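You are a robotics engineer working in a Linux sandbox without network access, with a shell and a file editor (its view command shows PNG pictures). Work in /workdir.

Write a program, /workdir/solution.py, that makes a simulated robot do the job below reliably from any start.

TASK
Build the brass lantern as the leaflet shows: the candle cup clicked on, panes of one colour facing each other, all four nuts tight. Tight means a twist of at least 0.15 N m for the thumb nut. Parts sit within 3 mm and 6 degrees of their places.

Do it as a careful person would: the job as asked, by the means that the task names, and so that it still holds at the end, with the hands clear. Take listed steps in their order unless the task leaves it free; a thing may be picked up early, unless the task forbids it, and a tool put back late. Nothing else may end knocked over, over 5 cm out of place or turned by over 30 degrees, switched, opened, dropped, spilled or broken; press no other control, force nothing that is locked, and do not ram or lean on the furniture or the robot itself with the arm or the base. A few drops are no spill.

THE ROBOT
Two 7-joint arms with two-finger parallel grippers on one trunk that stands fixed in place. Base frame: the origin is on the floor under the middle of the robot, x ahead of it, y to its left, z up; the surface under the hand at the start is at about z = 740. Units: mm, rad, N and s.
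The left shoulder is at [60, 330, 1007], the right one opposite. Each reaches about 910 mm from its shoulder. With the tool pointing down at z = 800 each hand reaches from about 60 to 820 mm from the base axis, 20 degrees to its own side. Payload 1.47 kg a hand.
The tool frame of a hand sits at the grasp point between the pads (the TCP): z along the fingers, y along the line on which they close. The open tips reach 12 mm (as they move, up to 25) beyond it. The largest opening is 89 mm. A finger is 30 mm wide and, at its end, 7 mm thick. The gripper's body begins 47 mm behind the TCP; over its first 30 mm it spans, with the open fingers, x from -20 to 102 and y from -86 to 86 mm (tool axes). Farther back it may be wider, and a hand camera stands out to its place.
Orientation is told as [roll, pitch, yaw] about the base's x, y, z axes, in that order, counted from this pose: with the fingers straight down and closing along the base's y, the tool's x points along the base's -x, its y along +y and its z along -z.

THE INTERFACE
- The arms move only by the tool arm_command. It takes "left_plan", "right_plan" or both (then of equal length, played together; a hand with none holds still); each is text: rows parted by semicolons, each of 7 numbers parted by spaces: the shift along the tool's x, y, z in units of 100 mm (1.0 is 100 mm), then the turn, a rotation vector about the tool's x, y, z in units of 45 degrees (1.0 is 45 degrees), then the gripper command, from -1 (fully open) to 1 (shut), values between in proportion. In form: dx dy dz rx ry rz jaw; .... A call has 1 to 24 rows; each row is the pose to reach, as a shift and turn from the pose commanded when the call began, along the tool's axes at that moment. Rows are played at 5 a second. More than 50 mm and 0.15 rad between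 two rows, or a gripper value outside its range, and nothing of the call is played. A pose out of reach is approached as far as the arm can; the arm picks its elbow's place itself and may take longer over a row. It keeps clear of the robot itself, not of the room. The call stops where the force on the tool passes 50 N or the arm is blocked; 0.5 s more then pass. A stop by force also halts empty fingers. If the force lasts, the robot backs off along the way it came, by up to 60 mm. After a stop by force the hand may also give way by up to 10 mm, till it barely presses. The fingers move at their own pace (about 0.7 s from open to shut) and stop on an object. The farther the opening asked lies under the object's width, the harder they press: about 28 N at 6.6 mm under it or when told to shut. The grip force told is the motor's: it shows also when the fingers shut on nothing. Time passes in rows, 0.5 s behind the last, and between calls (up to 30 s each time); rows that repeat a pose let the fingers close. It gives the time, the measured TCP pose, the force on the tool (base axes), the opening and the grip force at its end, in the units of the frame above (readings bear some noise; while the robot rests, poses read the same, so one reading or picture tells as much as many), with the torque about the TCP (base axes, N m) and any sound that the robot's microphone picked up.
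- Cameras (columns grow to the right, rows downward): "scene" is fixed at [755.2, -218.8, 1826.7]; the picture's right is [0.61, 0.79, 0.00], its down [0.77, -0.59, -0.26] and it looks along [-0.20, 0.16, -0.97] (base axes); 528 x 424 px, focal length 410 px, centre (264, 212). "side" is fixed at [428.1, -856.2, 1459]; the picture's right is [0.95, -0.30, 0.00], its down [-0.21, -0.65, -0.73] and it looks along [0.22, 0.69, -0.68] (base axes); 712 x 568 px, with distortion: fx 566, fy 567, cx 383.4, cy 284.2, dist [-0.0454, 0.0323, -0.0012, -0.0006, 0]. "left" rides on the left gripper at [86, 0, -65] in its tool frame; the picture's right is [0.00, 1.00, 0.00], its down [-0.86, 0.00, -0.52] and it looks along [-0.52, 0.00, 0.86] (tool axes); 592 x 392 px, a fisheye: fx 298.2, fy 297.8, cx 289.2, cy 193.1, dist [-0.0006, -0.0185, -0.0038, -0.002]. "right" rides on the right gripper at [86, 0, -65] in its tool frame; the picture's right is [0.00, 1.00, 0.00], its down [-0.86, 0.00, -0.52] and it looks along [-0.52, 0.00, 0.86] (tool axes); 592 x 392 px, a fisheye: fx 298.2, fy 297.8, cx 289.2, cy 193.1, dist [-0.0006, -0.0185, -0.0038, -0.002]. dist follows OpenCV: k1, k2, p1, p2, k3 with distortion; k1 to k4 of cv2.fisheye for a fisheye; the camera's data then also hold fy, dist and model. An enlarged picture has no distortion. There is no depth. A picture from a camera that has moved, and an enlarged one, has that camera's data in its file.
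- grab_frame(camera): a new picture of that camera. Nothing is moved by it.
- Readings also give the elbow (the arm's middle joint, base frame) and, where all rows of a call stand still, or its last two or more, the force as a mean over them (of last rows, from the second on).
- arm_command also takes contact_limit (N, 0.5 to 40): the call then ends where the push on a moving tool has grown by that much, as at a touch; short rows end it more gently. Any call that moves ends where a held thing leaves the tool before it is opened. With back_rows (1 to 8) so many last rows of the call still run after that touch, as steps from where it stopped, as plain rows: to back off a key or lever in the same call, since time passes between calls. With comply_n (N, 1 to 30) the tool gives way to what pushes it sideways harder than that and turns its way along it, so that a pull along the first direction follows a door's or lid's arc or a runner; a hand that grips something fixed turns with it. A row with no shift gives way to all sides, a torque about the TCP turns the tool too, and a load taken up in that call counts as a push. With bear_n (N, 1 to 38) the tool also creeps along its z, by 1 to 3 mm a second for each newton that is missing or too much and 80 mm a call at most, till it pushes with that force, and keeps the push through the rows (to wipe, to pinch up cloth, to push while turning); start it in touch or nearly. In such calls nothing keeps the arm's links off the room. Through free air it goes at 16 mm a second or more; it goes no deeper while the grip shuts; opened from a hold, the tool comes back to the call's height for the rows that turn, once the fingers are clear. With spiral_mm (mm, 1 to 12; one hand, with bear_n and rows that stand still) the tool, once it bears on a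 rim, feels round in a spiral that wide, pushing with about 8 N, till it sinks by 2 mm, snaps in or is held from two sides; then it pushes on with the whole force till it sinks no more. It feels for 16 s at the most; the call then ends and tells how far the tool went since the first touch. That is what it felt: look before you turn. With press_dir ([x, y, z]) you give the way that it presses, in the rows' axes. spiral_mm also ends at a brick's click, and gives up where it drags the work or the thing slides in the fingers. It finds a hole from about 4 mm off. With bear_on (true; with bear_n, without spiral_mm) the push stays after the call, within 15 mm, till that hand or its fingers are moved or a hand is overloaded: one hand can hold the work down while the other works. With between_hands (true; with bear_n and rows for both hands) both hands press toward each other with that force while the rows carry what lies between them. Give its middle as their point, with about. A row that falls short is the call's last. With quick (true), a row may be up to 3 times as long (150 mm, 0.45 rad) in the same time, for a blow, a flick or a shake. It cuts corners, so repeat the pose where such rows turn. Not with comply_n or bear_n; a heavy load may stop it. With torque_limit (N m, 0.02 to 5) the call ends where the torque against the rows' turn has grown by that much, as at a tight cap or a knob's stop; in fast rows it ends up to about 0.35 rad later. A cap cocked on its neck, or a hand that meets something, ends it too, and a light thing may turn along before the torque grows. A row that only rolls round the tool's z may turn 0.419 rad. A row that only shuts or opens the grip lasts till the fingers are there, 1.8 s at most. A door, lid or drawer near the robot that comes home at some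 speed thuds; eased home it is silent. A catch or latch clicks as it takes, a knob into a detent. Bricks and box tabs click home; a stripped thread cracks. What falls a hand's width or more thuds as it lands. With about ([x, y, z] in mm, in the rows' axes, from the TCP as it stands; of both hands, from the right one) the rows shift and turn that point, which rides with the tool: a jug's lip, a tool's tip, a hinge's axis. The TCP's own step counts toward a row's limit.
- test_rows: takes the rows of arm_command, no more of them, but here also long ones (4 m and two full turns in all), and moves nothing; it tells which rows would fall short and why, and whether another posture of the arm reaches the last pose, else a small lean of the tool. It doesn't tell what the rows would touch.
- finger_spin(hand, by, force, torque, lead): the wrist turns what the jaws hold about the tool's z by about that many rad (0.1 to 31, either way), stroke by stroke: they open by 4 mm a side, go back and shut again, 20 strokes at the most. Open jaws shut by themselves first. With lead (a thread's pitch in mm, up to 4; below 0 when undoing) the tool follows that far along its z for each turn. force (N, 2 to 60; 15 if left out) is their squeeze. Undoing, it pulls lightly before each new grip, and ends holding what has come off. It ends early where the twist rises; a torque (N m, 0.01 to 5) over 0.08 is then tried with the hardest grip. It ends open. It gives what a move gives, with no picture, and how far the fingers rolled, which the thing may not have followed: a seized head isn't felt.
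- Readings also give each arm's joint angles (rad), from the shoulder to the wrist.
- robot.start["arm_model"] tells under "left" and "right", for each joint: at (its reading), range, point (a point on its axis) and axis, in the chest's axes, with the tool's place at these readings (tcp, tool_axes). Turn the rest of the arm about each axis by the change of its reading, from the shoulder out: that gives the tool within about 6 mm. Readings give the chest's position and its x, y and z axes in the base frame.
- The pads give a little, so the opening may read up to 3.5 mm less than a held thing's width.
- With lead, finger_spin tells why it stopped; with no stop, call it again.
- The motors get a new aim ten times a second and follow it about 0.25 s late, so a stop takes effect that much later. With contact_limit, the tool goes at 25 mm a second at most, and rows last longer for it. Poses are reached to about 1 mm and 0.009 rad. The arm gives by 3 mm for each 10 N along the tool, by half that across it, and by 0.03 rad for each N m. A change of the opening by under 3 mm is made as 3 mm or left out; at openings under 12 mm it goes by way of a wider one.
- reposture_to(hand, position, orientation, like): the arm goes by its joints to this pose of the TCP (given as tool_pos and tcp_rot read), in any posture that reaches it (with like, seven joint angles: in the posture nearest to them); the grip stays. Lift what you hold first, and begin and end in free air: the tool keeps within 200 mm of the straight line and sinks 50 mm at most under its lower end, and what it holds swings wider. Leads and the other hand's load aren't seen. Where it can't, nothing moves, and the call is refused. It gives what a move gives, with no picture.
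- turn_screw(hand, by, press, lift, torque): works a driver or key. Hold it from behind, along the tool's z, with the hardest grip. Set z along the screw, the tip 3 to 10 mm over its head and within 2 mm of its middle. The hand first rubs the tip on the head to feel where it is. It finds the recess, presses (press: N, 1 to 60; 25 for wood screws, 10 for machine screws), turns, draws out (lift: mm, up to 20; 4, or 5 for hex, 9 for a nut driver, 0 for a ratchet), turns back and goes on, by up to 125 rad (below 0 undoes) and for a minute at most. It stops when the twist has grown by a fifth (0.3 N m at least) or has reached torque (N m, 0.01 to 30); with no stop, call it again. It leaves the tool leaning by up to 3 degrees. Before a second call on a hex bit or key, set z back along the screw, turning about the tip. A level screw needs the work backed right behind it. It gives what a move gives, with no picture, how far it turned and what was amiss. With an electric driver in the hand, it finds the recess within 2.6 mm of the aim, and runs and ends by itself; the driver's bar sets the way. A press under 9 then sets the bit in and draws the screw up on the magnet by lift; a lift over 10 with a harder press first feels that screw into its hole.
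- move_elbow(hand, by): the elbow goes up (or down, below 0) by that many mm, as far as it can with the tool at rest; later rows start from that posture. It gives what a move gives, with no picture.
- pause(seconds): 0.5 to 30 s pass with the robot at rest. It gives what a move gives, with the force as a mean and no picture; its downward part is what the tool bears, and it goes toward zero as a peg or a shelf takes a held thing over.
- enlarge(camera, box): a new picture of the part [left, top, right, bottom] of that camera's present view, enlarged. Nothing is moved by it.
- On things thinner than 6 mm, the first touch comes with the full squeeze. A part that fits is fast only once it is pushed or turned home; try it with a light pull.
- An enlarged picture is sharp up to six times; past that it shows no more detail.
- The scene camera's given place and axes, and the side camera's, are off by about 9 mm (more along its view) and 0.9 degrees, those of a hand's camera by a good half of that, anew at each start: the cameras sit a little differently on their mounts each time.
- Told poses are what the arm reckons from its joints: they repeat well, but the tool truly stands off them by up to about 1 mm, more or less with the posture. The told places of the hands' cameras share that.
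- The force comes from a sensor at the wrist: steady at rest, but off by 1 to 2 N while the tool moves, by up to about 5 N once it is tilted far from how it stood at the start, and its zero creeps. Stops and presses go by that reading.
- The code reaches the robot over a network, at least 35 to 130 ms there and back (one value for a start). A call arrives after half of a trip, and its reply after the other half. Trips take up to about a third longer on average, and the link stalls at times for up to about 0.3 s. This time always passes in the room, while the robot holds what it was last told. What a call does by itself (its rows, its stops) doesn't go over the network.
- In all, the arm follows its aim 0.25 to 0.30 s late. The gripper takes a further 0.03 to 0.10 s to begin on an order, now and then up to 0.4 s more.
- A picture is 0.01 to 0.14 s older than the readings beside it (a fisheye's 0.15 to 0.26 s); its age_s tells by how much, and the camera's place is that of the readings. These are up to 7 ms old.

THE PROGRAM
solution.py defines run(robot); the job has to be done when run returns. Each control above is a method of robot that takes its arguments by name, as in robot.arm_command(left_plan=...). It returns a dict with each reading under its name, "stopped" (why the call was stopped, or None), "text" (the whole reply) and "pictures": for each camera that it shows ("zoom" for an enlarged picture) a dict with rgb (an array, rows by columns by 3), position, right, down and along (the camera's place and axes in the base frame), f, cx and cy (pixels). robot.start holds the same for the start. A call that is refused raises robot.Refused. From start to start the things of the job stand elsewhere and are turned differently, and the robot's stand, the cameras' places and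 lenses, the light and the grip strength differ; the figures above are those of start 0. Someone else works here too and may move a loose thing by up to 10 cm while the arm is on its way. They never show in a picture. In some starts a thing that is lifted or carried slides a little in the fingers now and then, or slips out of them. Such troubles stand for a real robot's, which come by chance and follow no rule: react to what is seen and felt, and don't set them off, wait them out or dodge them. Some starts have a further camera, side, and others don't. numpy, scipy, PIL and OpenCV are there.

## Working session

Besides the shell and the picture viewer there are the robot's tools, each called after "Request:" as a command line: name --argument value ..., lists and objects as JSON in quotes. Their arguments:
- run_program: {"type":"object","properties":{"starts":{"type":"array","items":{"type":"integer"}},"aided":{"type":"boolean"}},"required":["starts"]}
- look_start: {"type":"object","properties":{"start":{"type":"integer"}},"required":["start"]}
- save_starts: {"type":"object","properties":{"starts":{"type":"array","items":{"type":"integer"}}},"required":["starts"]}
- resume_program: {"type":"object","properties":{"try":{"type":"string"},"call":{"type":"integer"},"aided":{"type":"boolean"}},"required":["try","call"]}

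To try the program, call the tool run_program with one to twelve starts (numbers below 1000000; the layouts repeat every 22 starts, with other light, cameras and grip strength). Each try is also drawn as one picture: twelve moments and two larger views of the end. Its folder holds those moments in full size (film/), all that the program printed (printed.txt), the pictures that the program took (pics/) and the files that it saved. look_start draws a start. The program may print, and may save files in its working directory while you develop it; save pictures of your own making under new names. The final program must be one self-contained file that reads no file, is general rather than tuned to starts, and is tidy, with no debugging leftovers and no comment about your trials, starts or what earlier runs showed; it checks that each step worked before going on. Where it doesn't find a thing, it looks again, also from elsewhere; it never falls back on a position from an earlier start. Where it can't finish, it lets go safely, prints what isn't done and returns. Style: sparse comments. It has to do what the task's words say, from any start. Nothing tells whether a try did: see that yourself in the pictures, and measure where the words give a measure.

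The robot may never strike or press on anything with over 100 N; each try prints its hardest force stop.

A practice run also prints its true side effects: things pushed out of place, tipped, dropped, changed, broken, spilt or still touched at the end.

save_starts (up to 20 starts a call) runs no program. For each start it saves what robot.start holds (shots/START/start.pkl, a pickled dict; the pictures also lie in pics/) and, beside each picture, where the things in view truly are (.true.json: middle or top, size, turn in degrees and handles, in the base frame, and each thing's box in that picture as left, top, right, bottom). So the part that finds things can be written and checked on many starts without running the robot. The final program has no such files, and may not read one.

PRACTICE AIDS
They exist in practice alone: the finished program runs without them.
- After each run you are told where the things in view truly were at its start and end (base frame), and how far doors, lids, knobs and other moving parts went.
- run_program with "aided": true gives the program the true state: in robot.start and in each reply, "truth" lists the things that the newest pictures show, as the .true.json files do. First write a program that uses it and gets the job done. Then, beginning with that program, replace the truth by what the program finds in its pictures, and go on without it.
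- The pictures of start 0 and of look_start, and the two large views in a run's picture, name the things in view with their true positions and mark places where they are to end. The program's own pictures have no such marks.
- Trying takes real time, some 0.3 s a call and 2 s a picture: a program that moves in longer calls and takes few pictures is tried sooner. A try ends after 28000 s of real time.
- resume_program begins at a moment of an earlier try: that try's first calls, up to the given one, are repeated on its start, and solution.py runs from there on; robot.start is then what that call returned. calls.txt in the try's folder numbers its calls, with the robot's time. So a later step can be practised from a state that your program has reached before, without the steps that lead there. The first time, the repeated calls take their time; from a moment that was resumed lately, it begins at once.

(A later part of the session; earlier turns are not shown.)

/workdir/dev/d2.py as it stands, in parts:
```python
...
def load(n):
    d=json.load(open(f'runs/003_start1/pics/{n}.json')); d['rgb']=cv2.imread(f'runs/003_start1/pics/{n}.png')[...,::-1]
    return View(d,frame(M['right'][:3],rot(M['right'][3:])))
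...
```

```bash
cd /workdir && cat src/d_fit.py src/e_hand.py dev/dbg.py dev/e1.py
```

```text
# ---------------------------------------------------------------- pictures

LENS_TILT = 31.2 * DEG
LENS = frame((86, 0, -65), np.array([[0, 1, 0], [-np.cos(LENS_TILT), 0, -np.sin(LENS_TILT)],
                                     [-np.sin(LENS_TILT), 0, np.cos(LENS_TILT)]]).T)


class View:
    """A hand camera's picture; mount is the camera's true place relative to its told one."""

    def __init__(self, picture, mount, opening=89.0):
        self.rgb = np.ascontiguousarray(picture["rgb"])
        self.focal = np.array([picture["f"], picture.get("fy", picture["f"])])
        self.centre = np.array([picture["cx"], picture["cy"]]) - 0.5
        self.dist = picture["dist"] if picture.get("model") == "fisheye" else None
        u, _, vt = np.linalg.svd(np.array([picture["right"], picture["down"], picture["along"]]).T)
        self.told = frame(picture["position"], u @ vt)
        self.tool = self.told @ inv(LENS)
        self.pose = self.told @ mount
        self.opening = opening
        self.maps = {}

    @property
    def eye(self):
        return self.pose[:3, 3]

    def bend(self, angle):
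        return 1 + angle ** 2 * np.polyval(self.dist[::-1], angle ** 2)

    def project(self, points):
        v = (points - self.eye) @ self.pose[:3, :3]
        if self.dist is None:
            return v[..., :2] / np.maximum(v[..., 2:], 1e-3) * self.focal + self.centre
        r = np.hypot(v[..., :1], v[..., 1:2]) + 1e-9
        angle = np.minimum(np.arctan2(r, v[..., 2:]), 1.4)
        return v[..., :2] / r * angle * self.bend(angle) * self.focal + self.centre

    def rays(self, pixels):
        """Directions in the camera's axes."""
        x = (pixels - self.centre) / self.focal
        if self.dist is None:
            return unit(np.c_[x, np.ones(len(x))])
        angle = r = norm(x, axis=1, keepdims=True)
        for _ in range(10):
            angle = r / self.bend(angle)
        return np.c_[unit(x) * np.sin(angle), np.cos(angle)]

    def inside(self, pixels, margin=3):
        within = ((pixels > margin) & (pixels < np.array(self.rgb.shape[1::-1]) - 1 - margin)).all(-1)
        return within if self.dist is None else within & (norm(pixels - self.centre, axis=-1) < 0.97 * self.focal[0])

    def image(self, level):
        if level not in self.maps:
            self.maps[level] = (cv2.pyrDown(self.image(level - 1)) if level
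                                else cv2.GaussianBlur(self.rgb.astype(np.float32), (0, 0), 0.7))
        return self.maps[level]

    def grain(self, level):
        """Edge direction per pixel, as a doubled angle whose length saturates with contrast."""
        if ("grain", level) not in self.maps:
            gx, gy = (cv2.Sobel(self.image(level), cv2.CV_32F, *d, scale=1 / 8) for d in ((1, 0), (0, 1)))
            xx, xy, yy = (gx * gx).sum(2), (gx * gy).sum(2), (gy * gy).sum(2)
            field = np.dstack([xx - yy, 2 * xy]) / (xx + yy + 60)[..., None]
            self.maps["grain", level] = cv2.GaussianBlur(field, (0, 0), 0.6)
        return self.maps["grain", level]


def lookup(image, pixels):
    flat = pixels.astype(np.float32).reshape(len(pixels), -1, 2)
    values = cv2.remap(image, flat, None, cv2.INTER_LINEAR, borderMode=cv2.BORDER_REPLICATE)
    return values.reshape(pixels.shape[:-1] + image.shape[2:])


class Edges:
    """The edge points of a shape that a view shows, and how they move when the shape does."""

    def __init__(self, view, shape, pose, others=(), most=400):
        self.view = view
        eye = apply(inv(pose), view.eye)
        sight = eye - shape.points
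        left, right = (sight * shape.left).sum(1) > 0, (sight * shape.right).sum(1) > 0
        index = np.flatnonzero(np.where(shape.smooth, left ^ right, left | right))
        points = apply(pose, shape.points[index])
        pixels = view.project(points)
        step = view.project(points + 0.1 * shape.tangents[index] @ pose[:3, :3].T) - pixels
        keep = np.flatnonzero(view.inside(pixels))
        length = np.cumsum(norm(step[keep], axis=1))
        if len(keep):
            stride = max(length[-1] / most, np.percentile(np.diff(length, prepend=0), 80))
            keep = keep[np.diff(length // stride, prepend=-1) > 0]
        keep = keep[~shape.hides(eye, shape.points[index[keep]])]
        self.whole = len(keep)
        for other, where in others:
            if len(keep):
                back = inv(where)
                keep = keep[~other.hides(apply(back, view.eye), apply(back, points[keep]))]
        self.index, self.points, self.pixels = index[keep], points[keep], pixels[keep]
        self.along = unit(step[keep])
        self.across = self.along[:, ::-1] * [1, -1]
        self.rate = np.stack([view.project(self.points + 0.1 * a) - self.pixels for a in (X, Y, Z)], 2) / 0.1
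        self.scale = np.median(norm(self.rate, axis=(1, 2))) / 2 ** 0.5 if len(keep) else 1.0

    def motion(self, pivot):
        """Pixel shift per step along, and per turn about, the axes of the pivot frame."""
        swing = np.cross((self.points - pivot[:3, 3])[:, None], self.rate)
        return np.concatenate([self.rate @ pivot[:3, :3], swing @ pivot[:3, :3]], 2)

    def level(self, blur):
        return int(np.clip(np.round(np.log2(blur * self.scale)), 0, 4))

    def agreement(self, blur, pixels=None):
        level = self.level(blur)
        field = lookup(self.view.grain(level), (self.pixels[None] if pixels is None else pixels) / 2 ** level)
        nx, ny = self.across.T
        return field[..., 0] * (nx * nx - ny * ny) + field[..., 1] * (2 * nx * ny)

    def offsets(self, reach):
        """Signed pixel distances to the likeliest edge across each point, and a trust in each."""
        level = self.level(reach / 4)
        size = 2 ** level
        reach = max(reach * self.scale / size, 1.5)
        steps = np.arange(-np.ceil(reach) - 2, np.ceil(reach) + 2.1, 0.5)
        grid = (self.pixels[:, None, None] / size + steps[:, None, None] * self.across[:, None, None]
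                + np.array([-1.5, 0, 1.5])[:, None] * self.along[:, None, None])
        profile = lookup(self.view.image(level), grid).mean(2)
        slope = norm(profile[:, 2:] - profile[:, :-2], axis=2)
        before, middle, after = slope[:, :-2], slope[:, 1:-1], slope[:, 2:]
        steps = steps[2:-2]
        trust = middle ** 2 / (middle ** 2 + 36) * ((middle >= before) & (middle > after))
        merit = trust * middle ** 0.25 * np.exp(-(steps / reach) ** 2)
        best = np.arange(len(merit)), merit.argmax(1)
        fine = 0.25 * (after[best] - before[best]) / np.maximum(2 * middle[best] - before[best] - after[best], 1e-6)
        return (steps[best[1]] + np.clip(fine, -0.5, 0.5)) * size, trust[best]


class Fit:
    """Fits a shape's pose to views. spread: the prior's deviations along and about the pivot's axes."""

    def __init__(self, shape, pose, views, others, spread, pivot=None):
        self.shape, self.views, self.others = shape, views, others
        self.spread = np.array(spread, float) * [1, 1, 1, DEG, DEG, DEG]
        self.pivot = frame(apply(pose, shape.middle)) if pivot is None else pivot
        self.first, self.step = pose, np.zeros(6)
        self.score = 0.0

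    @property
    def pose(self):
        return self.pivot @ frame(self.step[:3], rot(self.step[3:])) @ inv(self.pivot) @ self.first

    def edges(self, most):
        found = [Edges(v, self.shape, self.pose, o, most) for v, o in zip(self.views, self.others)]
        pivot = self.pivot @ shift(*self.step[:3])
        return [(e, e.motion(pivot)) for e in found if len(e.index) > 5]

    def search(self, blur, count=1200):
        """Random search over the prior's range, narrowing round the best few."""
        edges = self.edges(160)
        if not edges:
            return self
        width = np.minimum(2.5 * self.spread, 1e3)
        fine = np.minimum(self.spread, blur * np.r_[1, 1, 1, [1.5 / self.shape.radius] * 3])
        tries = RANDOM.uniform(-1, 1, (count, 6)) * width - self.step
        tries[0] = 0
        for blur, width in ((blur, fine), (blur / 2, fine / 2), (blur / 3, fine / 4), (blur / 4, fine)):
            score = sum(e.agreement(blur, e.pixels + (m @ tries.T).transpose(2, 0, 1)).sum(1) for e, m in edges)
            score /= sum(len(e.index) for e, _ in edges)
            score -= 0.003 * (((self.step + tries) / (self.spread + 1e-9)) ** 2).sum(1)
            best = tries[np.argsort(-score)[:12]]
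            tries = np.vstack([best, np.repeat(best, 24, 0) + RANDOM.normal(size=(288, 6)) * width])
        self.step, self.score = self.step + best[0], score.max()
        return self

    def refine(self, reaches=(1.5, 1.0, 0.6, 0.4)):
        for reach in reaches:
            rows, misses, trusts = [], [], []
            for e, motion in self.edges(500):
                offset, trust = e.offsets(reach)
                noise = 0.4 + 0.25 * reach * e.scale
                rows.append((e.across[:, :, None] * motion).sum(1) * self.spread / noise)
                misses.append(offset / noise)
                trusts.append(trust)
            if not rows:
                self.score = 0.0
                return self
            rows, misses, trusts = np.vstack(rows), np.concatenate(misses), np.concatenate(trusts)
            now, change = self.step / (self.spread + 1e-12), np.zeros(6)
            for _ in range(6):
                weight = 0.25 * trusts / (1 + (misses - rows @ change) ** 2 / 2) ** 2
                normal = rows.T @ (rows * weight[:, None]) + np.eye(6)
                change = np.linalg.solve(normal, rows.T @ (weight * misses) - now)
            self.step = self.step + change * self.spread
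            self.doubt = np.sqrt(np.diag(inv(normal))) * self.spread
        edges = [e for e, _ in self.edges(500)]
        self.score = np.concatenate([e.agreement(0.3)[0] for e in edges] or [[0.0]]).mean()
        return self


# ---------------------------------------------------------------- hands

DOWN = np.diag([1.0, -1.0, -1.0])
WIDEST = 88.9


def tool_pose(p, swing, lean=(0, 0, 0)):
    """Fingers down and the camera towards the heading swing, then leant by a level rotation vector."""
    return frame(p, rot(lean) @ rot(Z * swing) @ DOWN)


def swing_and_lean(T, near):
    lean = between(-Z, T[:3, 2])
    return near + wrap(heading(rot(-lean) @ T[:3, 0]) - near), lean


class Stuck(Exception):
    pass


class Hand:
    def __init__(self, robot, name, readings):
        self.robot, self.name, self.readings = robot, name, readings
        self.side = 1 if name == "left" else -1
        self.shoulder = np.array(readings["chest position"]) + robot.start["arm_model"][name]["point"][0]
        self.mount = np.eye(4)
        self.width = WIDEST
        self.load = None

    def call(self, control, **arguments):
        reply = getattr(self.robot, control)(**arguments)
        self.readings.update(reply)
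        return reply

    def read(self, what):
        return np.array(self.readings[f"{self.name}_{what}"], float)

    @property
    def pose(self):
        R = Rotation.from_euler("xyz", self.read("tcp_rot")).as_matrix() @ np.diag([-1.0, 1, -1])
        return frame(self.read("tool_pos"), R)

    @property
    def opening(self):
        return float(self.read("opening"))

    def bearing(self, T):
        return heading(T[:3, 3] - self.shoulder)

    def slack(self, T):
        """How far the arm is from being stretched, in mm."""
        arm = T[:3, 3] - 247 * T[:3, 2] - self.shoulder
        along = arm @ T[:3, 2]
        return 646 - np.hypot(along, norm(arm - along * T[:3, 2]) - 76)

    def twist(self, T):
        """How far the wrist is rolled from the middle of its range."""
        return swing_and_lean(T, self.bearing(T))[0] - self.bearing(T)

    def path(self, goals, stride, sweep):
        """Poses from here through the goals; the wrist never rolls across its end stop."""
        last = self.pose
        swing, lean = swing_and_lean(last, self.bearing(last) + self.side * self.read("joint angles")[6])
        poses = []
        for goal in goals:
            to_swing, to_lean = swing_and_lean(goal, self.bearing(goal))
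            way = goal[:3, 3] - last[:3, 3]
            count = int(1.25 * max(norm(way) / stride, (abs(to_swing - swing) + norm(to_lean - lean)) / sweep)) + 1
            for t in np.arange(1, count + 1) / count:
                t -= 0.25 * np.sin(2 * np.pi * t) / (2 * np.pi)
                poses.append(tool_pose(last[:3, 3] + way * t, swing + (to_swing - swing) * t, lean + (to_lean - lean) * t))
            last, swing, lean = goal, to_swing, to_lean
        return poses

    def rows(self, base, poses):
        steps = [inv(base) @ T for T in poses]
        jaw = np.clip(1 - 2 * self.width / WIDEST, -1, 1)
        text = ";".join(" ".join(f"{v:.5f}" for v in (*s[:3, 3] / 100, *rotvec(s) / (np.pi / 4), jaw)) for s in steps)
        return {self.name + "_plan": text}

    def move(self, *goals, stride=45, sweep=0.14, still=1, **options):
        """Goes through the goals; tells why it was stopped, if it was."""
        base = self.pose
        poses = self.path(goals, stride, sweep)
        poses += poses[-1:] * still
        for part in np.array_split(np.array(poses), -(-len(poses) // 24)):
            stopped = self.call("arm_command", **self.rows(base, part), **options)["stopped"]
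            if stopped:
                return stopped
            base = part[-1]
        return None

    def grip(self, width):
        self.width = width
        self.call("arm_command", **self.rows(np.eye(4), [np.eye(4)]))
        return self.opening

    def rest(self, seconds=0.5):
        self.call("pause", seconds=seconds)

    def picture(self, points=None, margin=8):
        """The camera's whole view, or an enlarged one of the given points."""
        if points is not None:
            lens, camera = self.robot.start["pictures"][self.name], self.pose @ LENS
            told = dict(lens, position=camera[:3, 3], right=camera[:3, 0], down=camera[:3, 1], along=camera[:3, 2])
            pixels = View(told, self.mount).project(np.asarray(points))
            size = np.array(lens["rgb"].shape[1::-1])
            low, high = np.clip(pixels.min(0) - margin, 0, size - 60), np.clip(pixels.max(0) + margin, 60, size)
            grow = np.maximum(60 - (high - low), 0) / 2
            box = [int(v) for v in (*np.maximum(low - grow, 0), *np.minimum(high + grow, size))]
            reply = self.call("enlarge", camera=self.name, box=box)
            return View(reply["pictures"]["zoom"], self.mount, self.opening)
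        return View(self.call("grab_frame", camera=self.name)["pictures"][self.name], self.mount, self.opening)


def calibrate(views):
    """The camera's mount, from features that views from several poses have in common."""
    sift = cv2.SIFT_create(contrastThreshold=0.02, enable_precise_upscale=True)
    features, pairs = [], []
    for view in views:
        keys, looks = sift.detectAndCompute(cv2.cvtColor(view.rgb, cv2.COLOR_RGB2GRAY), None)
        features.append((np.array([key.pt for key in keys]), looks))
    for i, (pixels, looks) in enumerate(features):
        for j, (pixels2, looks2) in enumerate(features[:i]):
            matches = [(a.queryIdx, a.trainIdx) for a, b in cv2.BFMatcher().knnMatch(looks, looks2, k=2)
                       if a.distance < 0.8 * b.distance]
            a, b = np.array(matches, int).reshape(-1, 2).T
            moved = norm(pixels[a] - pixels2[b], axis=1) > 4
            pairs.append((i, j, views[i].rays(pixels[a[moved]]), views[j].rays(pixels2[b[moved]])))

    def misses(x):
        poses = [view.told @ frame(x[:3] + d[:3], rot(x[3:6] + d[3:])) for view, d in zip(views, x[6:].reshape(-1, 6))]
        out = []
        for i, j, a, b in pairs:
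            a, b, base = a @ poses[i][:3, :3].T, b @ poses[j][:3, :3].T, poses[j][:3, 3] - poses[i][:3, 3]
            one, two = np.cross(base, a), np.cross(base, b)
            out.append(300 * (one * b).sum(1) / np.sqrt((one ** 2 + two ** 2).sum(1)))
        return np.concatenate(out)

    def cost(x, noise):
        miss = misses(x) / noise
        return np.r_[np.sign(miss) * np.sqrt(np.log1p(miss ** 2)), x / prior]

    prior = np.r_[5, 5, 5, 0.01, 0.01, 0.01, np.tile([0.3, 0.3, 0.3, 0.0006, 0.0006, 0.0006], len(views))]
    x = np.zeros(len(prior))
    for noise in (5, 1.5, 0.6):
        x = least_squares(cost, x, x_scale=prior, args=(noise,), max_nfev=15).x
    return frame(x[:3], rot(x[3:6])), int((abs(misses(x)) < 1).sum())


# ---- development hooks
import pickle as _pk, time as _tm, json as _js
LOG=[]
def r1(v,n=1): return np.round(np.asarray(v,float),n).tolist()
def pstr(T): return '%s R%s'%(r1(T[:3,3]),r1(rotvec(T)/DEG))
_call=Hand.call
NCALL=[0]
def _logged(self,control,**k):
    r=_call(self,control,**k); NCALL[0]+=1
    if control in('enlarge','grab_frame'):
        return r
    if VERBOSE:
        extra={a:b for a,b in k.items() if not a.endswith('_plan')}
        n=k.get(self.name+'_plan','').count(';')+1
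        tail=[l for l in r['text'].split('\n') if not l.startswith(('time','left_','right_','chest','left joints','right joints'))]
        print('  #%d %.1fs %s %s n%d %s -> %s F%s T%s op%s/%s q7 %s %s'%(NCALL[0],r.get('time',0),self.name[0],control[:5],n,extra or '',r1(self.read('tool_pos')),r1(self.read('force')),r1(self.read('torque'),2),self.opening,self.read('gripper_force'),self.read('joint angles')[6],tail or ''))
    return r
VERBOSE=True
Hand.call=_logged
def draw(view,items,others=(),name=None):
    im=view.rgb[...,::-1].copy()
    for k,(shape,pose) in enumerate(items):
        e=Edges(view,shape,pose,[o for o in others if o[0] is not shape],500)
        for u in e.pixels: cv2.circle(im,(int(u[0]*16),int(u[1]*16)),10,[(0,255,0),(255,0,255),(0,255,255)][k%3],-1,cv2.LINE_AA,4)
    if name: cv2.imwrite('d%03d_%s.jpg'%(NCALL[0],name),im,[1,92])
    return im
def truth(readings,name): return [t for t in readings['truth'] if t['name']==name]
def tpose(t): return shift(*t['centre'][:2],t['foot_top_z'][0])@turn(Z,t['yaw']*DEG)
def fingers(h,v): return (finger_shape(round(v.opening)),v.tool)
def run(robot):
    rd=dict(robot.start); R=Hand(robot,'right',rd); L=Hand(robot,'left',rd)
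    m=_pk.load(open('/workdir/runs/004_start1/mount.pkl','rb'))
    for h in (L,R): h.mount=frame(m[h.name][:3],rot(m[h.name][3:]))
    foot=tpose(truth(robot.start,'lantern foot')[0])
    L.move(tool_pose([420,380,1020],0,-Y*.3),stride=90,sweep=.3,quick=True)
    rod=apply(foot,[*RODS[2],120]); print(rod)
    yaw=heading(foot[:3,0])
    R.width=35
    R.move(tool_pose([560,-100,1000],yaw),stride=90,sweep=.3,quick=True)
    G=tool_pose(rod,yaw)
    R.move(shift(z=70)@G,still=0)
    for i in range(3): R.rest(); print(pstr(R.pose@inv(G)),r1(R.pose[:3,3]-G[:3,3]))
    for i in range(2): R.move(shift(z=70)@G,still=0); print(r1(R.pose[:3,3]-G[:3,3]),r1(rotvec(R.pose@inv(G)),3))
    v=R.picture(apply(foot,SHAPES['foot'].corners))
    f=Fit(SHAPES['foot'],foot,[v],[[fingers(R,v)]],(3,3,1,.3,.3,2)).search(2).refine(); foot=f.pose
    print('foot',pstr(foot),f.score); draw(v,[(SHAPES['foot'],foot)],[fingers(R,v)],'foot')
    G=foot@tool_pose([*RODS[2],120],0)
    R.move(shift(z=70)@G); R.move(G,contact_limit=5); R.grip(0); R.rest()
    rel=inv(foot)@R.pose
    for dz in (1,2,4): R.move(shift(z=dz)@G,still=2)
    R.move(shift(z=1)@G,still=2)
    goal=shift(572,-55,741)@rel
    mid=shift(620,-20,741)@turn(Z,.4)@rel
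    R.move(mid,stride=12,sweep=.06); R.move(goal,stride=12,sweep=.06); R.move(shift(z=-1)@goal); R.grip(35); R.move(shift(z=80)@goal,still=2)
    foot=shift(572,-55,740)
    v=R.picture()
    f=Fit(SHAPES['foot'],foot,[v],[[fingers(R,v)]],(4,4,1,.3,.3,3)).search(2).refine(); foot=f.pose
    print('foot',pstr(foot),f.score); draw(v,[(SHAPES['foot'],foot)],[fingers(R,v)],'foot')
    def pick(h,kind,pose,G,w,up=60,spread=(3,3,1,.5,.5,2),via=960):
        h.width=w; S=SHAPES[kind]
        a=h.pose.copy(); a[2,3]=max(via,a[2,3]); b=shift(z=up)@pose@G; c=b.copy(); c[2,3]=max(via,c[2,3])
        h.move(a,c,b,still=2)
        v=h.picture(apply(pose,S.corners),15)
        f=Fit(S,pose,[v],[[fingers(h,v)]],spread).search(2).refine(); print(kind,pstr(f.pose),f.score); draw(v,[(S,f.pose)],[fingers(h,v)],kind)
        pose=f.pose
        h.move(shift(z=up/2)@pose@G); h.move(pose@G,contact_limit=5); rel=inv(h.pose)@pose; h.grip(0)
        return rel
    def align(h,kind,rel,seat,up,lantern,via=960):
        nonlocal foot
        S=SHAPES[kind]; b=shift(z=up)@foot@seat@inv(rel); a=h.pose.copy(); a[2,3]=max(via,a[2,3]); c=b.copy(); c[2,3]=max(via,c[2,3])
        h.move(a,c,b,still=2)
        v=h.picture(np.vstack([apply(h.pose@rel,S.corners),apply(foot@seat,S.corners)]),30)
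        f=Fit(S,v.tool@rel,[v],[[fingers(h,v)]],(2,1,2,.5,2,1),v.tool).search(1.5).refine(); print('held',pstr(inv(rel)@inv(v.tool)@f.pose),f.score,r1(f.doubt,3)); rel=inv(v.tool)@f.pose
        g=Fit(lantern,foot,[v],[[fingers(h,v),(S,f.pose)]],(2,2,1.5,.3,.3,1)).search(1.5).refine(); foot=g.pose; print('lantern',pstr(foot),g.score,r1(g.doubt,3))
        draw(v,[(S,f.pose),(lantern,foot)],[fingers(h,v),(S,f.pose)],kind+'_held')
        return rel,foot@seat@inv(rel)
    cup=tpose(truth(robot.start,'candle cup')[0]); cup[:3,:3]=np.eye(3)
    rel=pick(R,'cup',cup,tool_pose([0,0,12+25],-np.pi/2),45,spread=(3,3,1,1,1,0))
    built=[(SHAPES['foot'],np.eye(4))]
    seat=shift(z=FLOOR_Z)@turn(Z,np.pi/2)
    rel,goal=align(R,'cup',rel,seat,22,merged(built))
    R.move(shift(z=12)@goal); R.move(shift(z=-3)@goal,contact_limit=4); print(r1(R.pose[:3,3]-goal[:3,3]))
    for i in range(5):
        R.move(shift(z=-2)@R.pose,stride=1); print(r1(R.pose[:3,3]-goal[:3,3]))
        if R.read('force')[2]>30: break
    _pk.dump((foot,goal),open('state.pkl','wb'))
    R.move(shift(z=1)@goal); R.grip(45); R.move(shift(z=180)@goal); v=R.picture()
    print(truth(rd,'candle cup'),truth(rd,'lantern foot'))
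```

View /workdir/start0/pics/000_side.png

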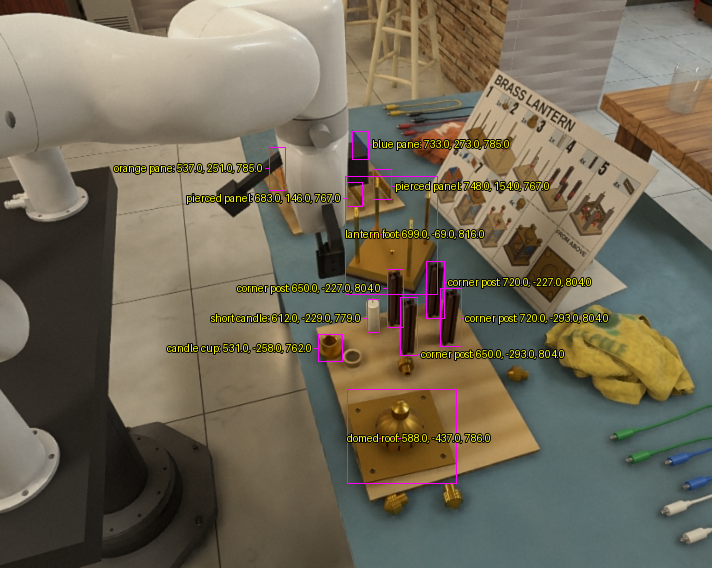

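```bash
cd /workdir && ls v runs/005_start1 runs/005_start1/pics runs/004_start1 | head -150; cat runs/005_start1/calls.txt | cut -c1-200 | head -20; cat dev/m.py dev/cam.py
```

```text
runs/004_start1:
calls.txt
film
film.png
log.pkl
mount.pkl
pics
printed.txt
solution.py

runs/005_start1:
calls.txt
d009_foot.jpg
d023_foot.jpg
d025_cup.jpg
d031_cup_held.jpg
film
film.png
pics
printed.txt
solution.py
state.pkl

runs/005_start1/pics:
000_left.json
000_left.png
000_right.json
000_right.png
000_scene.json
000_scene.png
000_side.json
000_side.png
011_zoom.json
011_zoom.png
028_right.json
028_right.png
031_zoom.json
031_zoom.png
038_zoom.json
038_zoom.png
051_right.json
051_right.png

v:
a.png
b.png
1 3.8 s arm_command
2 6.5 s arm_command
3 8.7 s arm_command
4 9.7 s pause
5 10.8 s pause
6 11.8 s pause
7 13.4 s arm_command
8 14.1 s arm_command
9 14.2 s enlarge
10 15.3 s arm_command
11 18.8 s arm_command
12 20.0 s arm_command
13 21.1 s pause
14 22.2 s arm_command
15 23.4 s arm_command
16 24.6 s arm_command
17 25.7 s arm_command
18 28.1 s arm_command
19 30.7 s arm_command
20 31.6 s arm_command
import sys,cv2,numpy as np
# usage: m.py out cols scale files...
out,cols,sc=sys.argv[1],int(sys.argv[2]),float(sys.argv[3])
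ims=[]
for f in sys.argv[4:]:
    im=cv2.imread(f); im=cv2.resize(im,None,fx=sc,fy=sc,interpolation=cv2.INTER_CUBIC if sc>1 else cv2.INTER_AREA)
    cv2.putText(im,f.split('/')[-1][:-4],(3,14),0,.5,(255,255,255),1); ims.append(im)
H=max(i.shape[0] for i in ims);W=max(i.shape[1] for i in ims)
o=np.zeros((H*((len(ims)+cols-1)//cols),W*cols,3),np.uint8)
for k,i in enumerate(ims): o[k//cols*H:k//cols*H+i.shape[0],k%cols*W:k%cols*W+i.shape[1]]=i
cv2.imwrite(out,o)
import numpy as np, cv2, pickle
from scipy.spatial.transform import Rotation as Rot
def rot(v): return Rot.from_rotvec(v).as_matrix()
class Cam:
    def __init__(s,pic,mount=np.zeros(6)):
        s.pic=pic; s.rgb=pic['rgb']; s.f=np.array([pic['f'],pic.get('fy',pic['f'])]); s.c=np.array([pic['cx'],pic['cy']])-.5
        s.k=pic.get('dist'); s.fish=pic.get('model')=='fisheye'
        A=np.array([pic['right'],pic['down'],pic['along']]).T; u,_,vt=np.linalg.svd(A); s.R0=u@vt; s.p0=np.array(pic['position']); s.set(mount)
    def set(s,m):
        s.p=s.p0+s.R0@m[:3]; s.R=s.R0@rot(m[3:])
    def px(s,P):
        v=(np.asarray(P)-s.p)@s.R
        if not s.fish: return v[...,:2]/v[...,2:]*s.f+s.c
        r=np.hypot(v[...,0],v[...,1])+1e-9; t=np.arctan2(r,v[...,2]); k=s.k; t2=t*t
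        return v[...,:2]*(t*(1+t2*(k[0]+t2*(k[1]+t2*(k[2]+t2*k[3]))))/r)[...,None]*s.f+s.c
    def ray(s,u):
        x=(np.asarray(u,float)-s.c)/s.f
        if s.fish:
            d=np.linalg.norm(x,axis=-1)+1e-9; t=d.copy(); k=s.k
            for _ in range(12): t2=t*t; t=d/(1+t2*(k[0]+t2*(k[1]+t2*(k[2]+t2*k[3]))))
            v=np.concatenate([x*(np.sin(t)/d)[...,None],np.cos(t)[...,None]],-1)
        else: v=np.concatenate([x,np.ones(x.shape[:-1]+(1,))],-1)
        return (v/np.linalg.norm(v,axis=-1,keepdims=True))@s.R.T
    def plane(s,o,a,b,ra,rb,res,grid=10):
        A,Bq=np.meshgrid(np.arange(ra[0],ra[1],res),np.arange(rb[0],rb[1],res))
        u=s.px(np.asarray(o)+A[...,None]*np.asarray(a)+Bq[...,None]*np.asarray(b)).astype(np.float32)
        im=cv2.remap(s.rgb[...,::-1].copy(),u[...,0],u[...,1],cv2.INTER_CUBIC)
        if grid:
            o2=im.copy()
            for x in np.arange(np.ceil(ra[0]/grid)*grid,ra[1],grid):
                X=int(round((x-ra[0])/res)); cv2.line(o2,(X,0),(X,9999),(0,255,0),1)
                if round(x/grid)%2==0:
                  for q in (im,o2): cv2.putText(q,'%g'%x,(X+1,10),0,.35,(255,255,255),1)
            for y in np.arange(np.ceil(rb[0]/grid)*grid,rb[1],grid):
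                Y=int(round((y-rb[0])/res)); cv2.line(o2,(0,Y),(9999,Y),(0,255,0),1)
                if round(y/grid)%2==0:
                  for q in (im,o2): cv2.putText(q,'%g'%y,(1,Y-1),0,.35,(255,255,255),1)
            im=cv2.addWeighted(im,.8,o2,.2,0)
        return im
def tile(ims,cols,out):
    H=max(i.shape[0] for i in ims);W=max(i.shape[1] for i in ims)
    o=np.zeros((H*((len(ims)+cols-1)//cols),W*cols,3),np.uint8)
    for k,i in enumerate(ims): o[k//cols*H:k//cols*H+i.shape[0],k%cols*W:k%cols*W+i.shape[1]]=i
    cv2.imwrite(out,o)
```

```bash
cd /workdir && ls runs/002_start1/pics/*.png runs/003_start1/pics/*.png | tr '\n' ' '; echo; ls runs/004_start1/pics/*.png | wc -l; python3 dev/m.py v/a.png 8 0.4 $(ls runs/004_start1/pics/*.png | tail -60)
```

```text
runs/002_start1/pics/000_left.png runs/002_start1/pics/000_right.png runs/002_start1/pics/000_scene.png runs/002_start1/pics/000_side.png runs/002_start1/pics/001_zoom.png runs/002_start1/pics/002_zoom.png runs/002_start1/pics/003_zoom.png runs/002_start1/pics/004_zoom.png runs/002_start1/pics/005_zoom.png runs/002_start1/pics/006_zoom.png runs/002_start1/pics/007_zoom.png runs/002_start1/pics/008_zoom.png runs/003_start1/pics/000_left.png runs/003_start1/pics/000_right.png runs/003_start1/pics/000_scene.png runs/003_start1/pics/000_side.png runs/003_start1/pics/007_right.png runs/003_start1/pics/008_zoom.png runs/003_start1/pics/009_zoom.png runs/003_start1/pics/010_zoom.png runs/003_start1/pics/013_zoom.png runs/003_start1/pics/014_zoom.png runs/003_start1/pics/017_right.png runs/003_start1/pics/018_zoom.png runs/003_start1/pics/019_zoom.png runs/003_start1/pics/020_zoom.png runs/003_start1/pics/024_right.png runs/003_start1/pics/025_zoom.png runs/003_start1/pics/026_zoom.png runs/003_start1/pics/027_zoom.png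 
63
```

View /workdir/v/a.png

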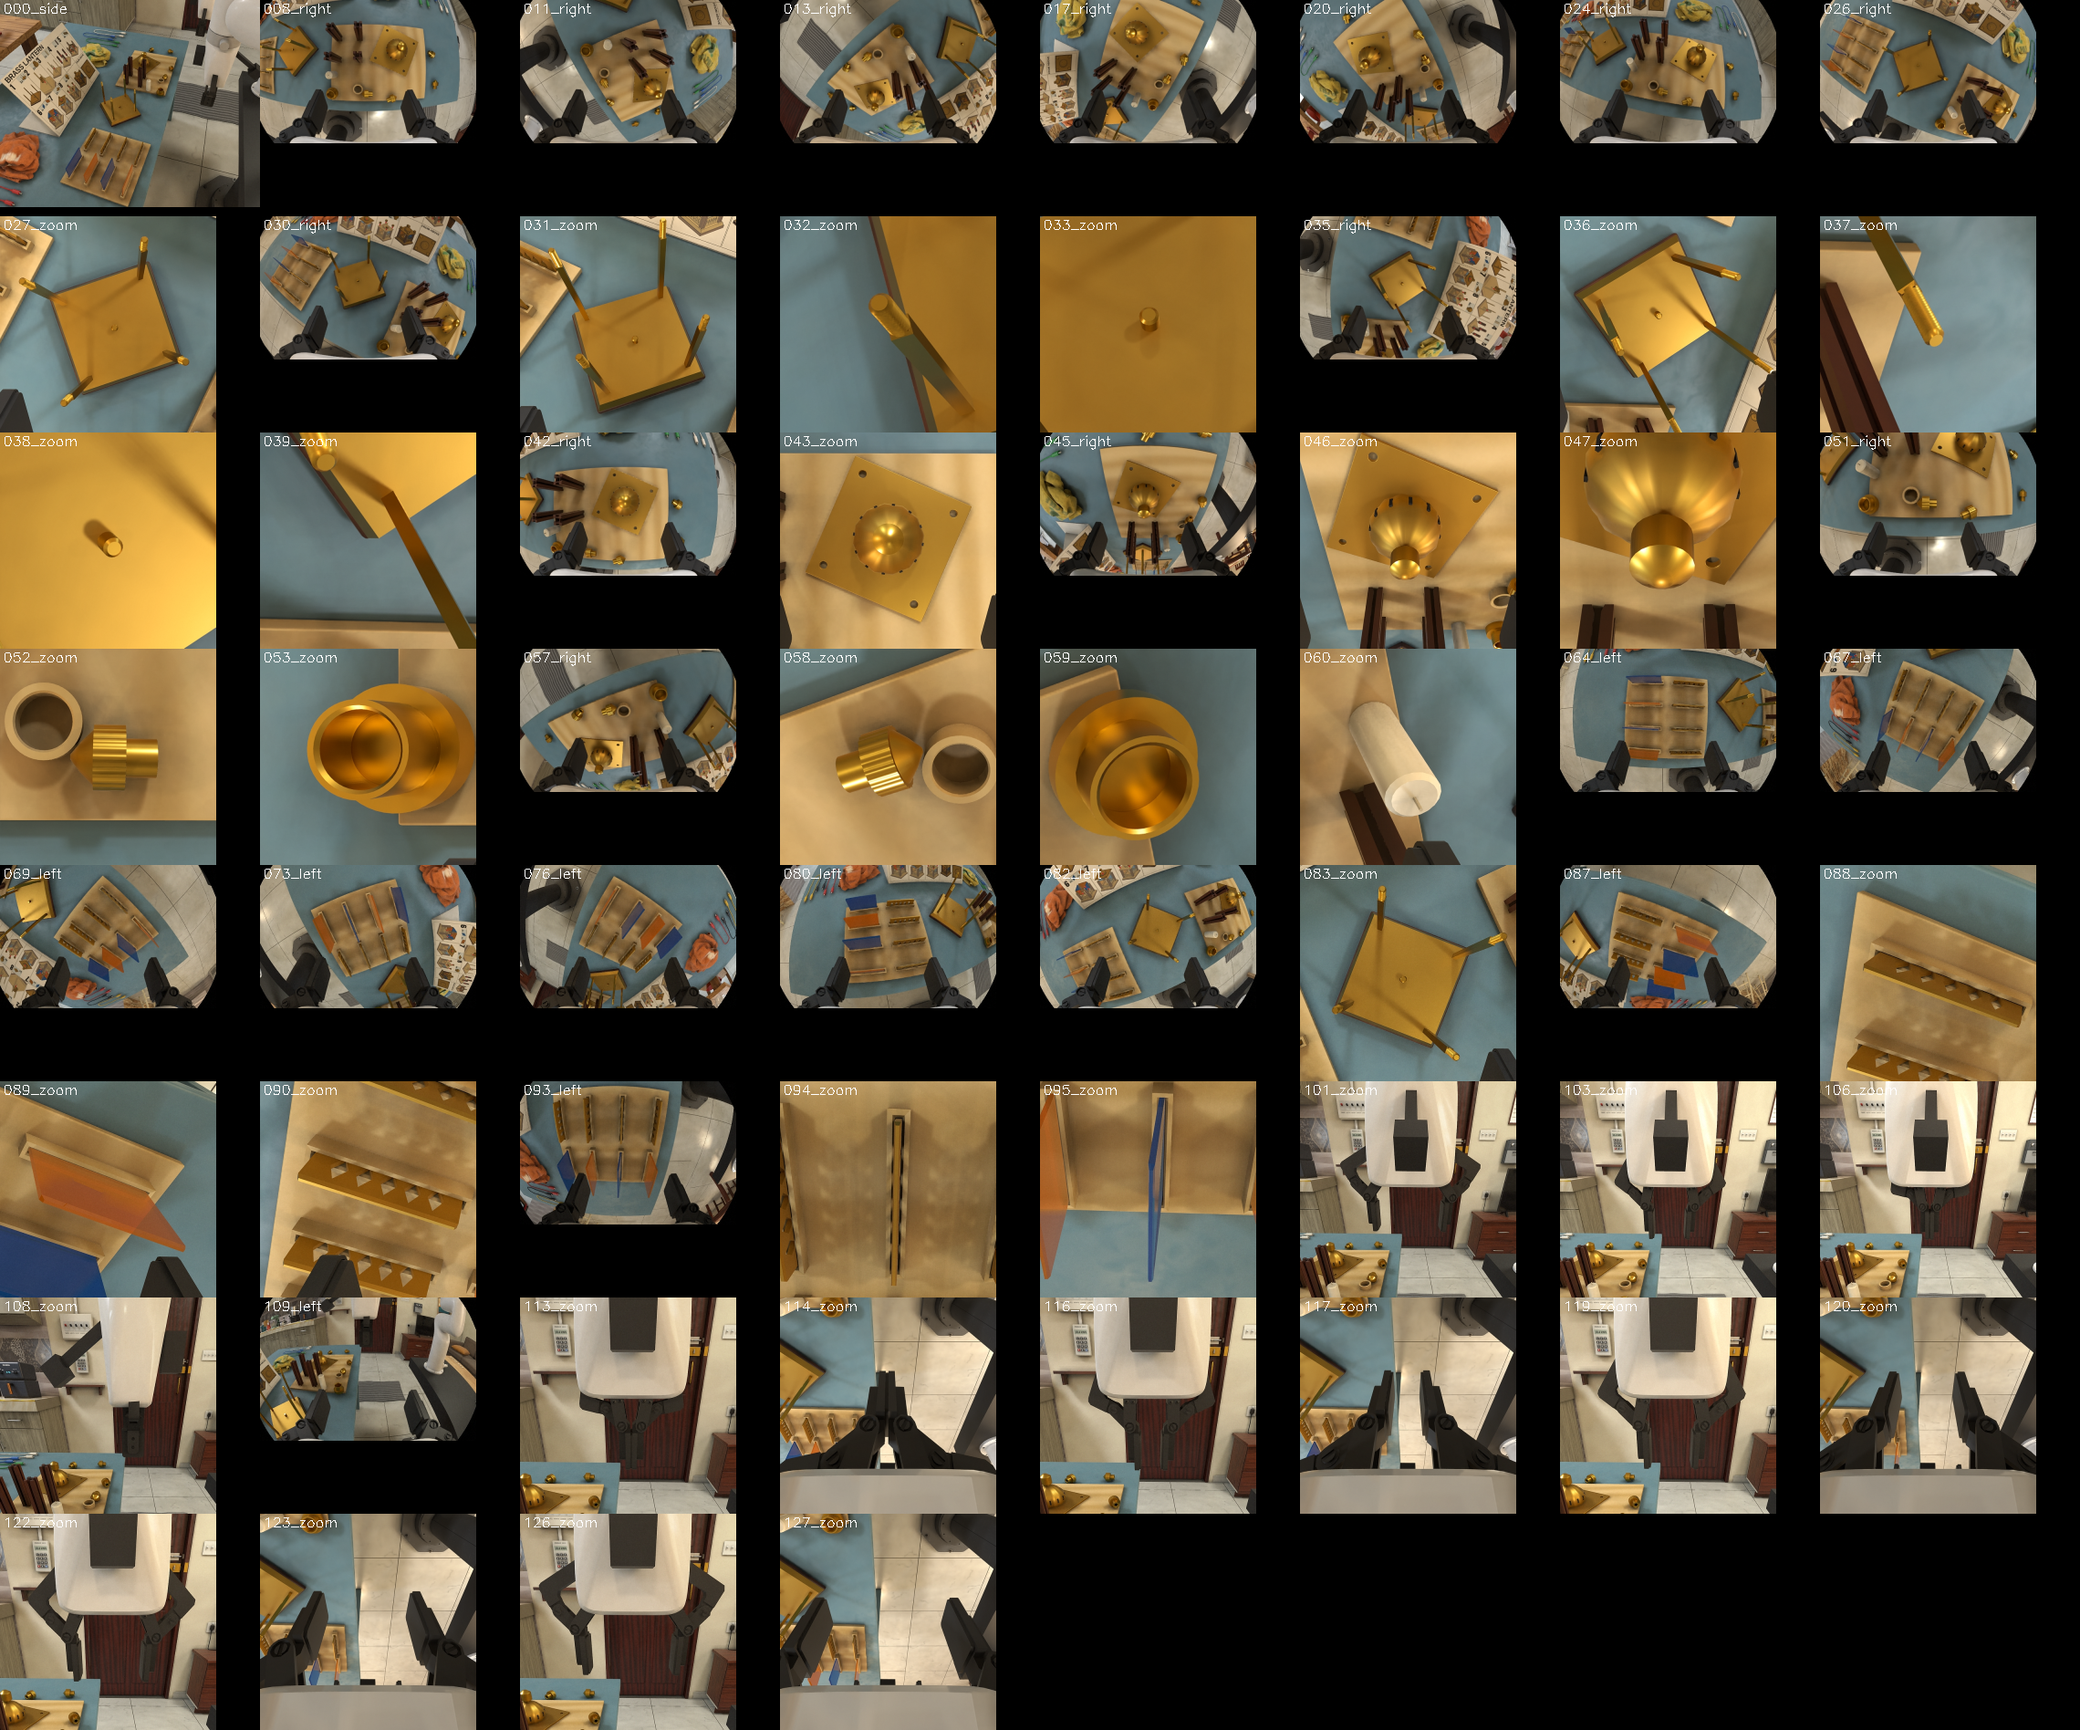

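```bash
cd /workdir && cut -c1-330 runs/005_start1/printed.txt | head -60; python3 -c "
import pickle
s=pickle.load(open('shots/0/start.pkl','rb'))
print(s.keys())
for k,v in s['arm_model']['right'].items(): print(k,v)
print(s['pictures']['right'].keys())
"
```

```text
  #1 3.8s l arm_c n16 {'quick': True} -> [420.1, 380.1, 1020.0] F[0.7, 0.1, -0.3] T[-0.02, 0.08, 0.0] op88.8/0.1 q7 -0.038 
[621.30009146  -2.76592851 860.        ]
  #2 6.5s r arm_c n11 {'quick': True} -> [560.5, -100.4, 999.8] F[-0.3, 0.0, -0.3] T[-0.01, -0.05, 0.0] op34.9/0.0 q7 -0.555 
  #3 8.7s r arm_c n4  -> [620.9, -3.0, 930.9] F[-0.4, 0.2, -0.2] T[-0.03, -0.06, 0.0] op34.9/0.0 q7 -0.503 
  #4 9.7s r pause n1 {'seconds': 0.5} -> [620.9, -3.0, 930.8] F[0.0, -0.1, 0.0] T[0.02, 0.0, 0.01] op34.9/0.1 q7 -0.503 
[3.8, -3.1, 67.8] R[-0.1, -0.3, 0.1] [-0.4, -0.2, 70.8]
  #5 10.8s r pause n1 {'seconds': 0.5} -> [620.9, -3.0, 930.8] F[-0.1, 0.3, 0.3] T[-0.04, -0.02, 0.0] op34.9/0.2 q7 -0.503 
[3.8, -3.1, 67.8] R[-0.1, -0.3, 0.1] [-0.4, -0.2, 70.8]
  #6 11.8s r pause n1 {'seconds': 0.5} -> [620.9, -3.0, 930.8] F[0.1, 0.3, 0.1] T[-0.04, 0.01, 0.01] op34.9/0.0 q7 -0.503 
[3.8, -3.1, 67.8] R[-0.1, -0.3, 0.1] [-0.4, -0.2, 70.8]
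  #7 13.4s r arm_c n1  -> [620.9, -2.8, 929.8] F[-0.3, 0.1, 0.2] T[-0.01, -0.04, 0.01] op34.9/0.1 q7 -0.504 
[-0.4, -0.0, 69.8] [0.003, 0.003, 0.002]
  #8 14.1s r arm_c n1  -> [622.2, -2.6, 929.6] F[-0.3, 0.1, 0.0] T[-0.01, -0.05, 0.0] op34.9/0.2 q7 -0.501 
[0.9, 0.2, 69.6] [-0.006, -0.001, -0.0]
foot [692.5, -3.1, 739.1] R[0.2, -0.1, 43.8] 0.6666594827917129
  #10 15.3s r arm_c n2  -> [620.8, -2.9, 928.9] F[-0.1, -0.2, 0.1] T[0.03, -0.01, 0.01] op34.9/0.1 q7 -0.506 
  #11 18.8s r arm_c n3 {'contact_limit': 5} -> [622.3, -1.8, 859.5] F[-0.3, 0.1, 0.0] T[-0.02, -0.05, 0.01] op34.9/0.1 q7 -0.522 
  #12 20.0s r arm_c n1  -> [622.3, -1.9, 859.5] F[-0.3, -0.3, -0.1] T[-0.01, -0.07, 0.02] op6.1/27.7 q7 -0.522 
  #13 21.1s r pause n1 {'seconds': 0.5} -> [622.3, -1.9, 859.5] F[-0.2, -0.6, 0.0] T[0.0, -0.04, 0.02] op6.1/27.6 q7 -0.522 
  #14 22.2s r arm_c n3  -> [622.4, -2.0, 859.6] F[0.3, -0.2, 0.0] T[0.04, -0.02, 0.03] op6.1/28.0 q7 -0.529 
  #15 23.4s r arm_c n3  -> [622.3, -2.0, 859.6] F[3.9, 1.7, -2.1] T[0.02, -0.1, 0.03] op6.1/27.9 q7 -0.529 
  #16 24.6s r arm_c n3  -> [620.5, -2.6, 861.0] F[1.4, 0.1, -7.4] T[-0.01, -0.07, 0.02] op6.1/27.3 q7 -0.524 
  #17 25.7s r arm_c n3  -> [621.2, -1.3, 862.2] F[-2.5, -0.1, -4.7] T[0.03, 0.06, -0.01] op6.1/27.9 q7 -0.527 
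  #18 28.1s r arm_c n9  -> [555.6, 5.9, 862.2] F[2.0, 0.7, -8.1] T[0.13, 0.05, 0.17] op6.7/27.9 q7 -0.155 
  #19 30.7s r arm_c n10  -> [522.8, -4.9, 861.5] F[1.2, 0.2, -7.1] T[0.04, -0.05, 0.05] op8.4/27.8 q7 0.222 
  #20 31.6s r arm_c n2  -> [522.8, -4.9, 861.6] F[0.4, 0.1, -6.6] T[0.02, -0.05, 0.03] op8.4/28.1 q7 0.222 
  #21 32.6s r arm_c n1  -> [522.9, -5.3, 861.1] F[-0.2, 0.1, -0.2] T[-0.01, -0.02, 0.0] op34.9/0.2 q7 0.222 
  #22 34.2s r arm_c n5  -> [521.7, -5.2, 941.1] F[0.1, 0.0, 0.2] T[0.0, 0.02, 0.01] op34.9/0.0 q7 0.281 
foot [569.0, -55.9, 739.9] R[0.0, -0.0, -2.7] 0.06788313186056982
  #24 39.3s r arm_c n22  -> [544.7, -154.8, 845.3] F[0.0, 0.1, 0.0] T[-0.01, 0.01, 0.0] op44.7/0.0 q7 1.347 
cup [544.8, -154.2, 749.7] R[0.1, -0.2, 0.0] 0.6593362140214525
  #26 40.3s r arm_c n2  -> [545.3, -154.0, 816.5] F[-0.2, -0.1, 0.0] T[0.02, -0.04, 0.0] op44.7/0.1 q7 1.325 
  #27 42.3s r arm_c n2 {'contact_limit': 5} -> [543.8, -154.8, 787.2] F[-0.2, 0.1, -0.1] T[-0.01, -0.03, 0.01] op44.7/0.0 q7 1.295 
  #28 43.5s r arm_c n1  -> [543.9, -154.7, 787.4] F[-0.1, 0.3, 0.6] T[-0.01, -0.05, 0.0] op26.9/28.5 q7 1.295 
  #29 46.6s r arm_c n13  -> [559.2, -96.2, 959.1] F[-0.3, -0.1, -0.9] T[0.03, -0.05, 0.0] op26.9/28.2 q7 0.74 
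  #30 49.3s r arm_c n12  -> [570.3, -56.2, 845.5] F[-1.5, -1.1, 1.4] T[-0.01, -0.1, -0.05] op26.9/27.5 q7 0.145 ['stops so far: 1, the hardest at 50 N', 'stopped in row 11 (right hand): the force on the tool passed its limit at 50 N (the readings are from after the stop); the commanded pose is now the measured one']
held [-1.3, 0.0, -0.7] R[-0.1, 0.0, 0.1] 0.648922510621161 [0.139, 0.073, 0.143, 0.004, 0.003, 0.015]
lantern [569.0, -55.6, 740.0] R[0.1, -0.0, -2.7] 0.12154662823401448 [0.212, 0.311, 0.448, 0.002, 0.004, 0.005]
  #32 50.5s r arm_c n2  -> [572.5, -54.0, 844.9] F[-4.5, -0.8, 3.6] T[-0.1, -0.27, -0.1] op26.9/27.6 q7 0.173 ['stops so far: 2, the hardest at 54 N', 'stopped in row 2 (right hand): the force on the tool passed its limit at 54 N (the readings are from after the stop); the commanded pose is now the measured one']
  #33 51.5s r arm_c n3 {'contact_limit': 4} -> [572.6, -53.8, 844.9] F[-0.2, 0.3, -0.1] T[-0.04, -0.01, -0.01] op26.9/28.0 q7 0.176 ['stops so far: 2, the hardest at 54 N', "stopped in row 1 (right hand): the force on the tool changed by as much as was asked; the commanded pose now lies on the row's line, as far along as the too
[3.0, 1.5, 43.6]
  #34 52.8s r arm_c n4  -> [572.6, -54.1, 844.8] F[-4.3, 1.8, 4.2] T[-0.22, -0.22, -0.17] op26.9/27.5 q7 0.175 ['stops so far: 2, the hardest at 54 N']
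[3.0, 1.2, 43.5]
  #35 54.2s r arm_c n4  -> [572.7, -54.1, 844.7] F[-6.2, 1.5, 7.5] T[-0.39, -0.22, -0.12] op26.9/27.9 q7 0.178 ['stops so far: 2, the hardest at 54 N']
[3.1, 1.2, 43.4]
  #36 55.5s r arm_c n4  -> [572.9, -54.2, 844.6] F[-8.4, 1.1, 11.1] T[-0.42, -0.33, -0.23] op26.9/28.2 q7 0.182 ['stops so far: 2, the hardest at 54 N']
[3.3, 1.1, 43.3]
  #37 56.9s r arm_c n4  -> [573.1, -54.0, 844.5] F[-8.4, 0.1, 12.8] T[-0.41, -0.36, -0.2] op26.9/27.9 q7 0.183 ['stops so far: 2, the hardest at 54 N']
[3.5, 1.3, 43.2]
  #38 58.3s r arm_c n4  -> [573.3, -54.1, 844.4] F[-10.0, -0.6, 17.5] T[-0.47, -0.25, -0.3] op26.9/28.4 q7 0.187 ['stops so far: 2, the hardest at 54 N']
[3.7, 1.2, 43.1]
  #39 59.3s r arm_c n3  -> [574.0, -53.5, 844.2] F[-4.4, 0.5, 2.5] T[-0.17, -0.13, -0.16] op26.9/28.0 q7 0.204 ['stops so far: 3, the hardest at 59 N', 'stopped in row 3 (right hand): the force on the tool passed its limit at 59 N (the readings are from after the stop); the commanded pose is now the measured one']
  #40 60.6s r arm_c n1  -> [573.0, -50.0, 843.8] F[-1.7, 4.9, -0.6] T[-0.12, -0.07, -0.02] op44.1/0.0 q7 0.209 ['stops so far: 3, the hardest at 59 N']
  #41 62.2s r arm_c n5  -> [572.6, -60.9, 980.2] F[-0.4, -0.2, -0.3] T[0.03, -0.06, -0.01] op44.7/0.1 q7 0.222 ['stops so far: 3, the hardest at 59 N']
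[{'name': 'candle cup', 'centre': [576.0, -58.0, 777.0], 'size': [38.0, 38.0, 27.0], 'yaw': -111.0, 'tilt': 0, 'foot_top_z': [764.0, 791.0]}] [{'name': 'lantern foot', 'centre': [591.0, -25.0, 816.0], 'size': [140.0, 140.0, 152.0], 'yaw': 39.0, 'tilt': 0, 'foot_top_z': [740.0, 892.0]}]
dict_keys(['stopped', 'text', 'time', 'left_tool_pos', 'left_tcp_rot', 'left_force', 'left_torque', 'left_opening', 'left_gripper_force', 'left_joint angles', 'left_elbow', 'right_tool_pos', 'right_tcp_rot', 'right_force', 'right_torque', 'right_opening', 'right_gripper_force', 'right_joint angles', 'right_elbow', 'chest position', 'chest axes', 'pictures', 'arm_model'])
at [-1.47986, 0.5997, 1.8202, 1.89962, -0.58486, 1.43571, -2.66215]
range [[-3.05433, 3.05433], [-2.02458, 2.05949], [-3.05433, 3.05433], [-0.05236, 3.15905], [-3.05433, 3.05433], [-1.65806, 3.10669], [-3.05433, 3.05433]]
point [[60.0, -330.0, 0.0], [60.0, -330.0, 0.0], [75.0, -494.7, 241.9], [124.7, -479.4, 249.2], [453.3, -356.9, 267.1], [453.3, -356.9, 267.1], [520.7, -321.8, 170.1]]
axis [[0.0, 0.0, 1.0], [0.9959, 0.0908, 0.0], [0.0512, -0.562, 0.8256], [-0.3185, 0.7743, 0.5469], [0.8793, 0.4568, -0.1347], [-0.4611, 0.8874, -0.0002], [0.0, -0.0002, -1.0]]
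slides [False, False, False, False, False, False, False]
tcp [520.8, -321.9, 20.3]
tool_axes [[-1.0, 0.0003, 0.0], [0.0003, 1.0, -0.0002], [0.0, -0.0002, -1.0]]
dict_keys(['position', 'right', 'down', 'along', 'f', 'cx', 'cy', 'fy', 'dist', 'model', 'age_s', 'rgb'])
```

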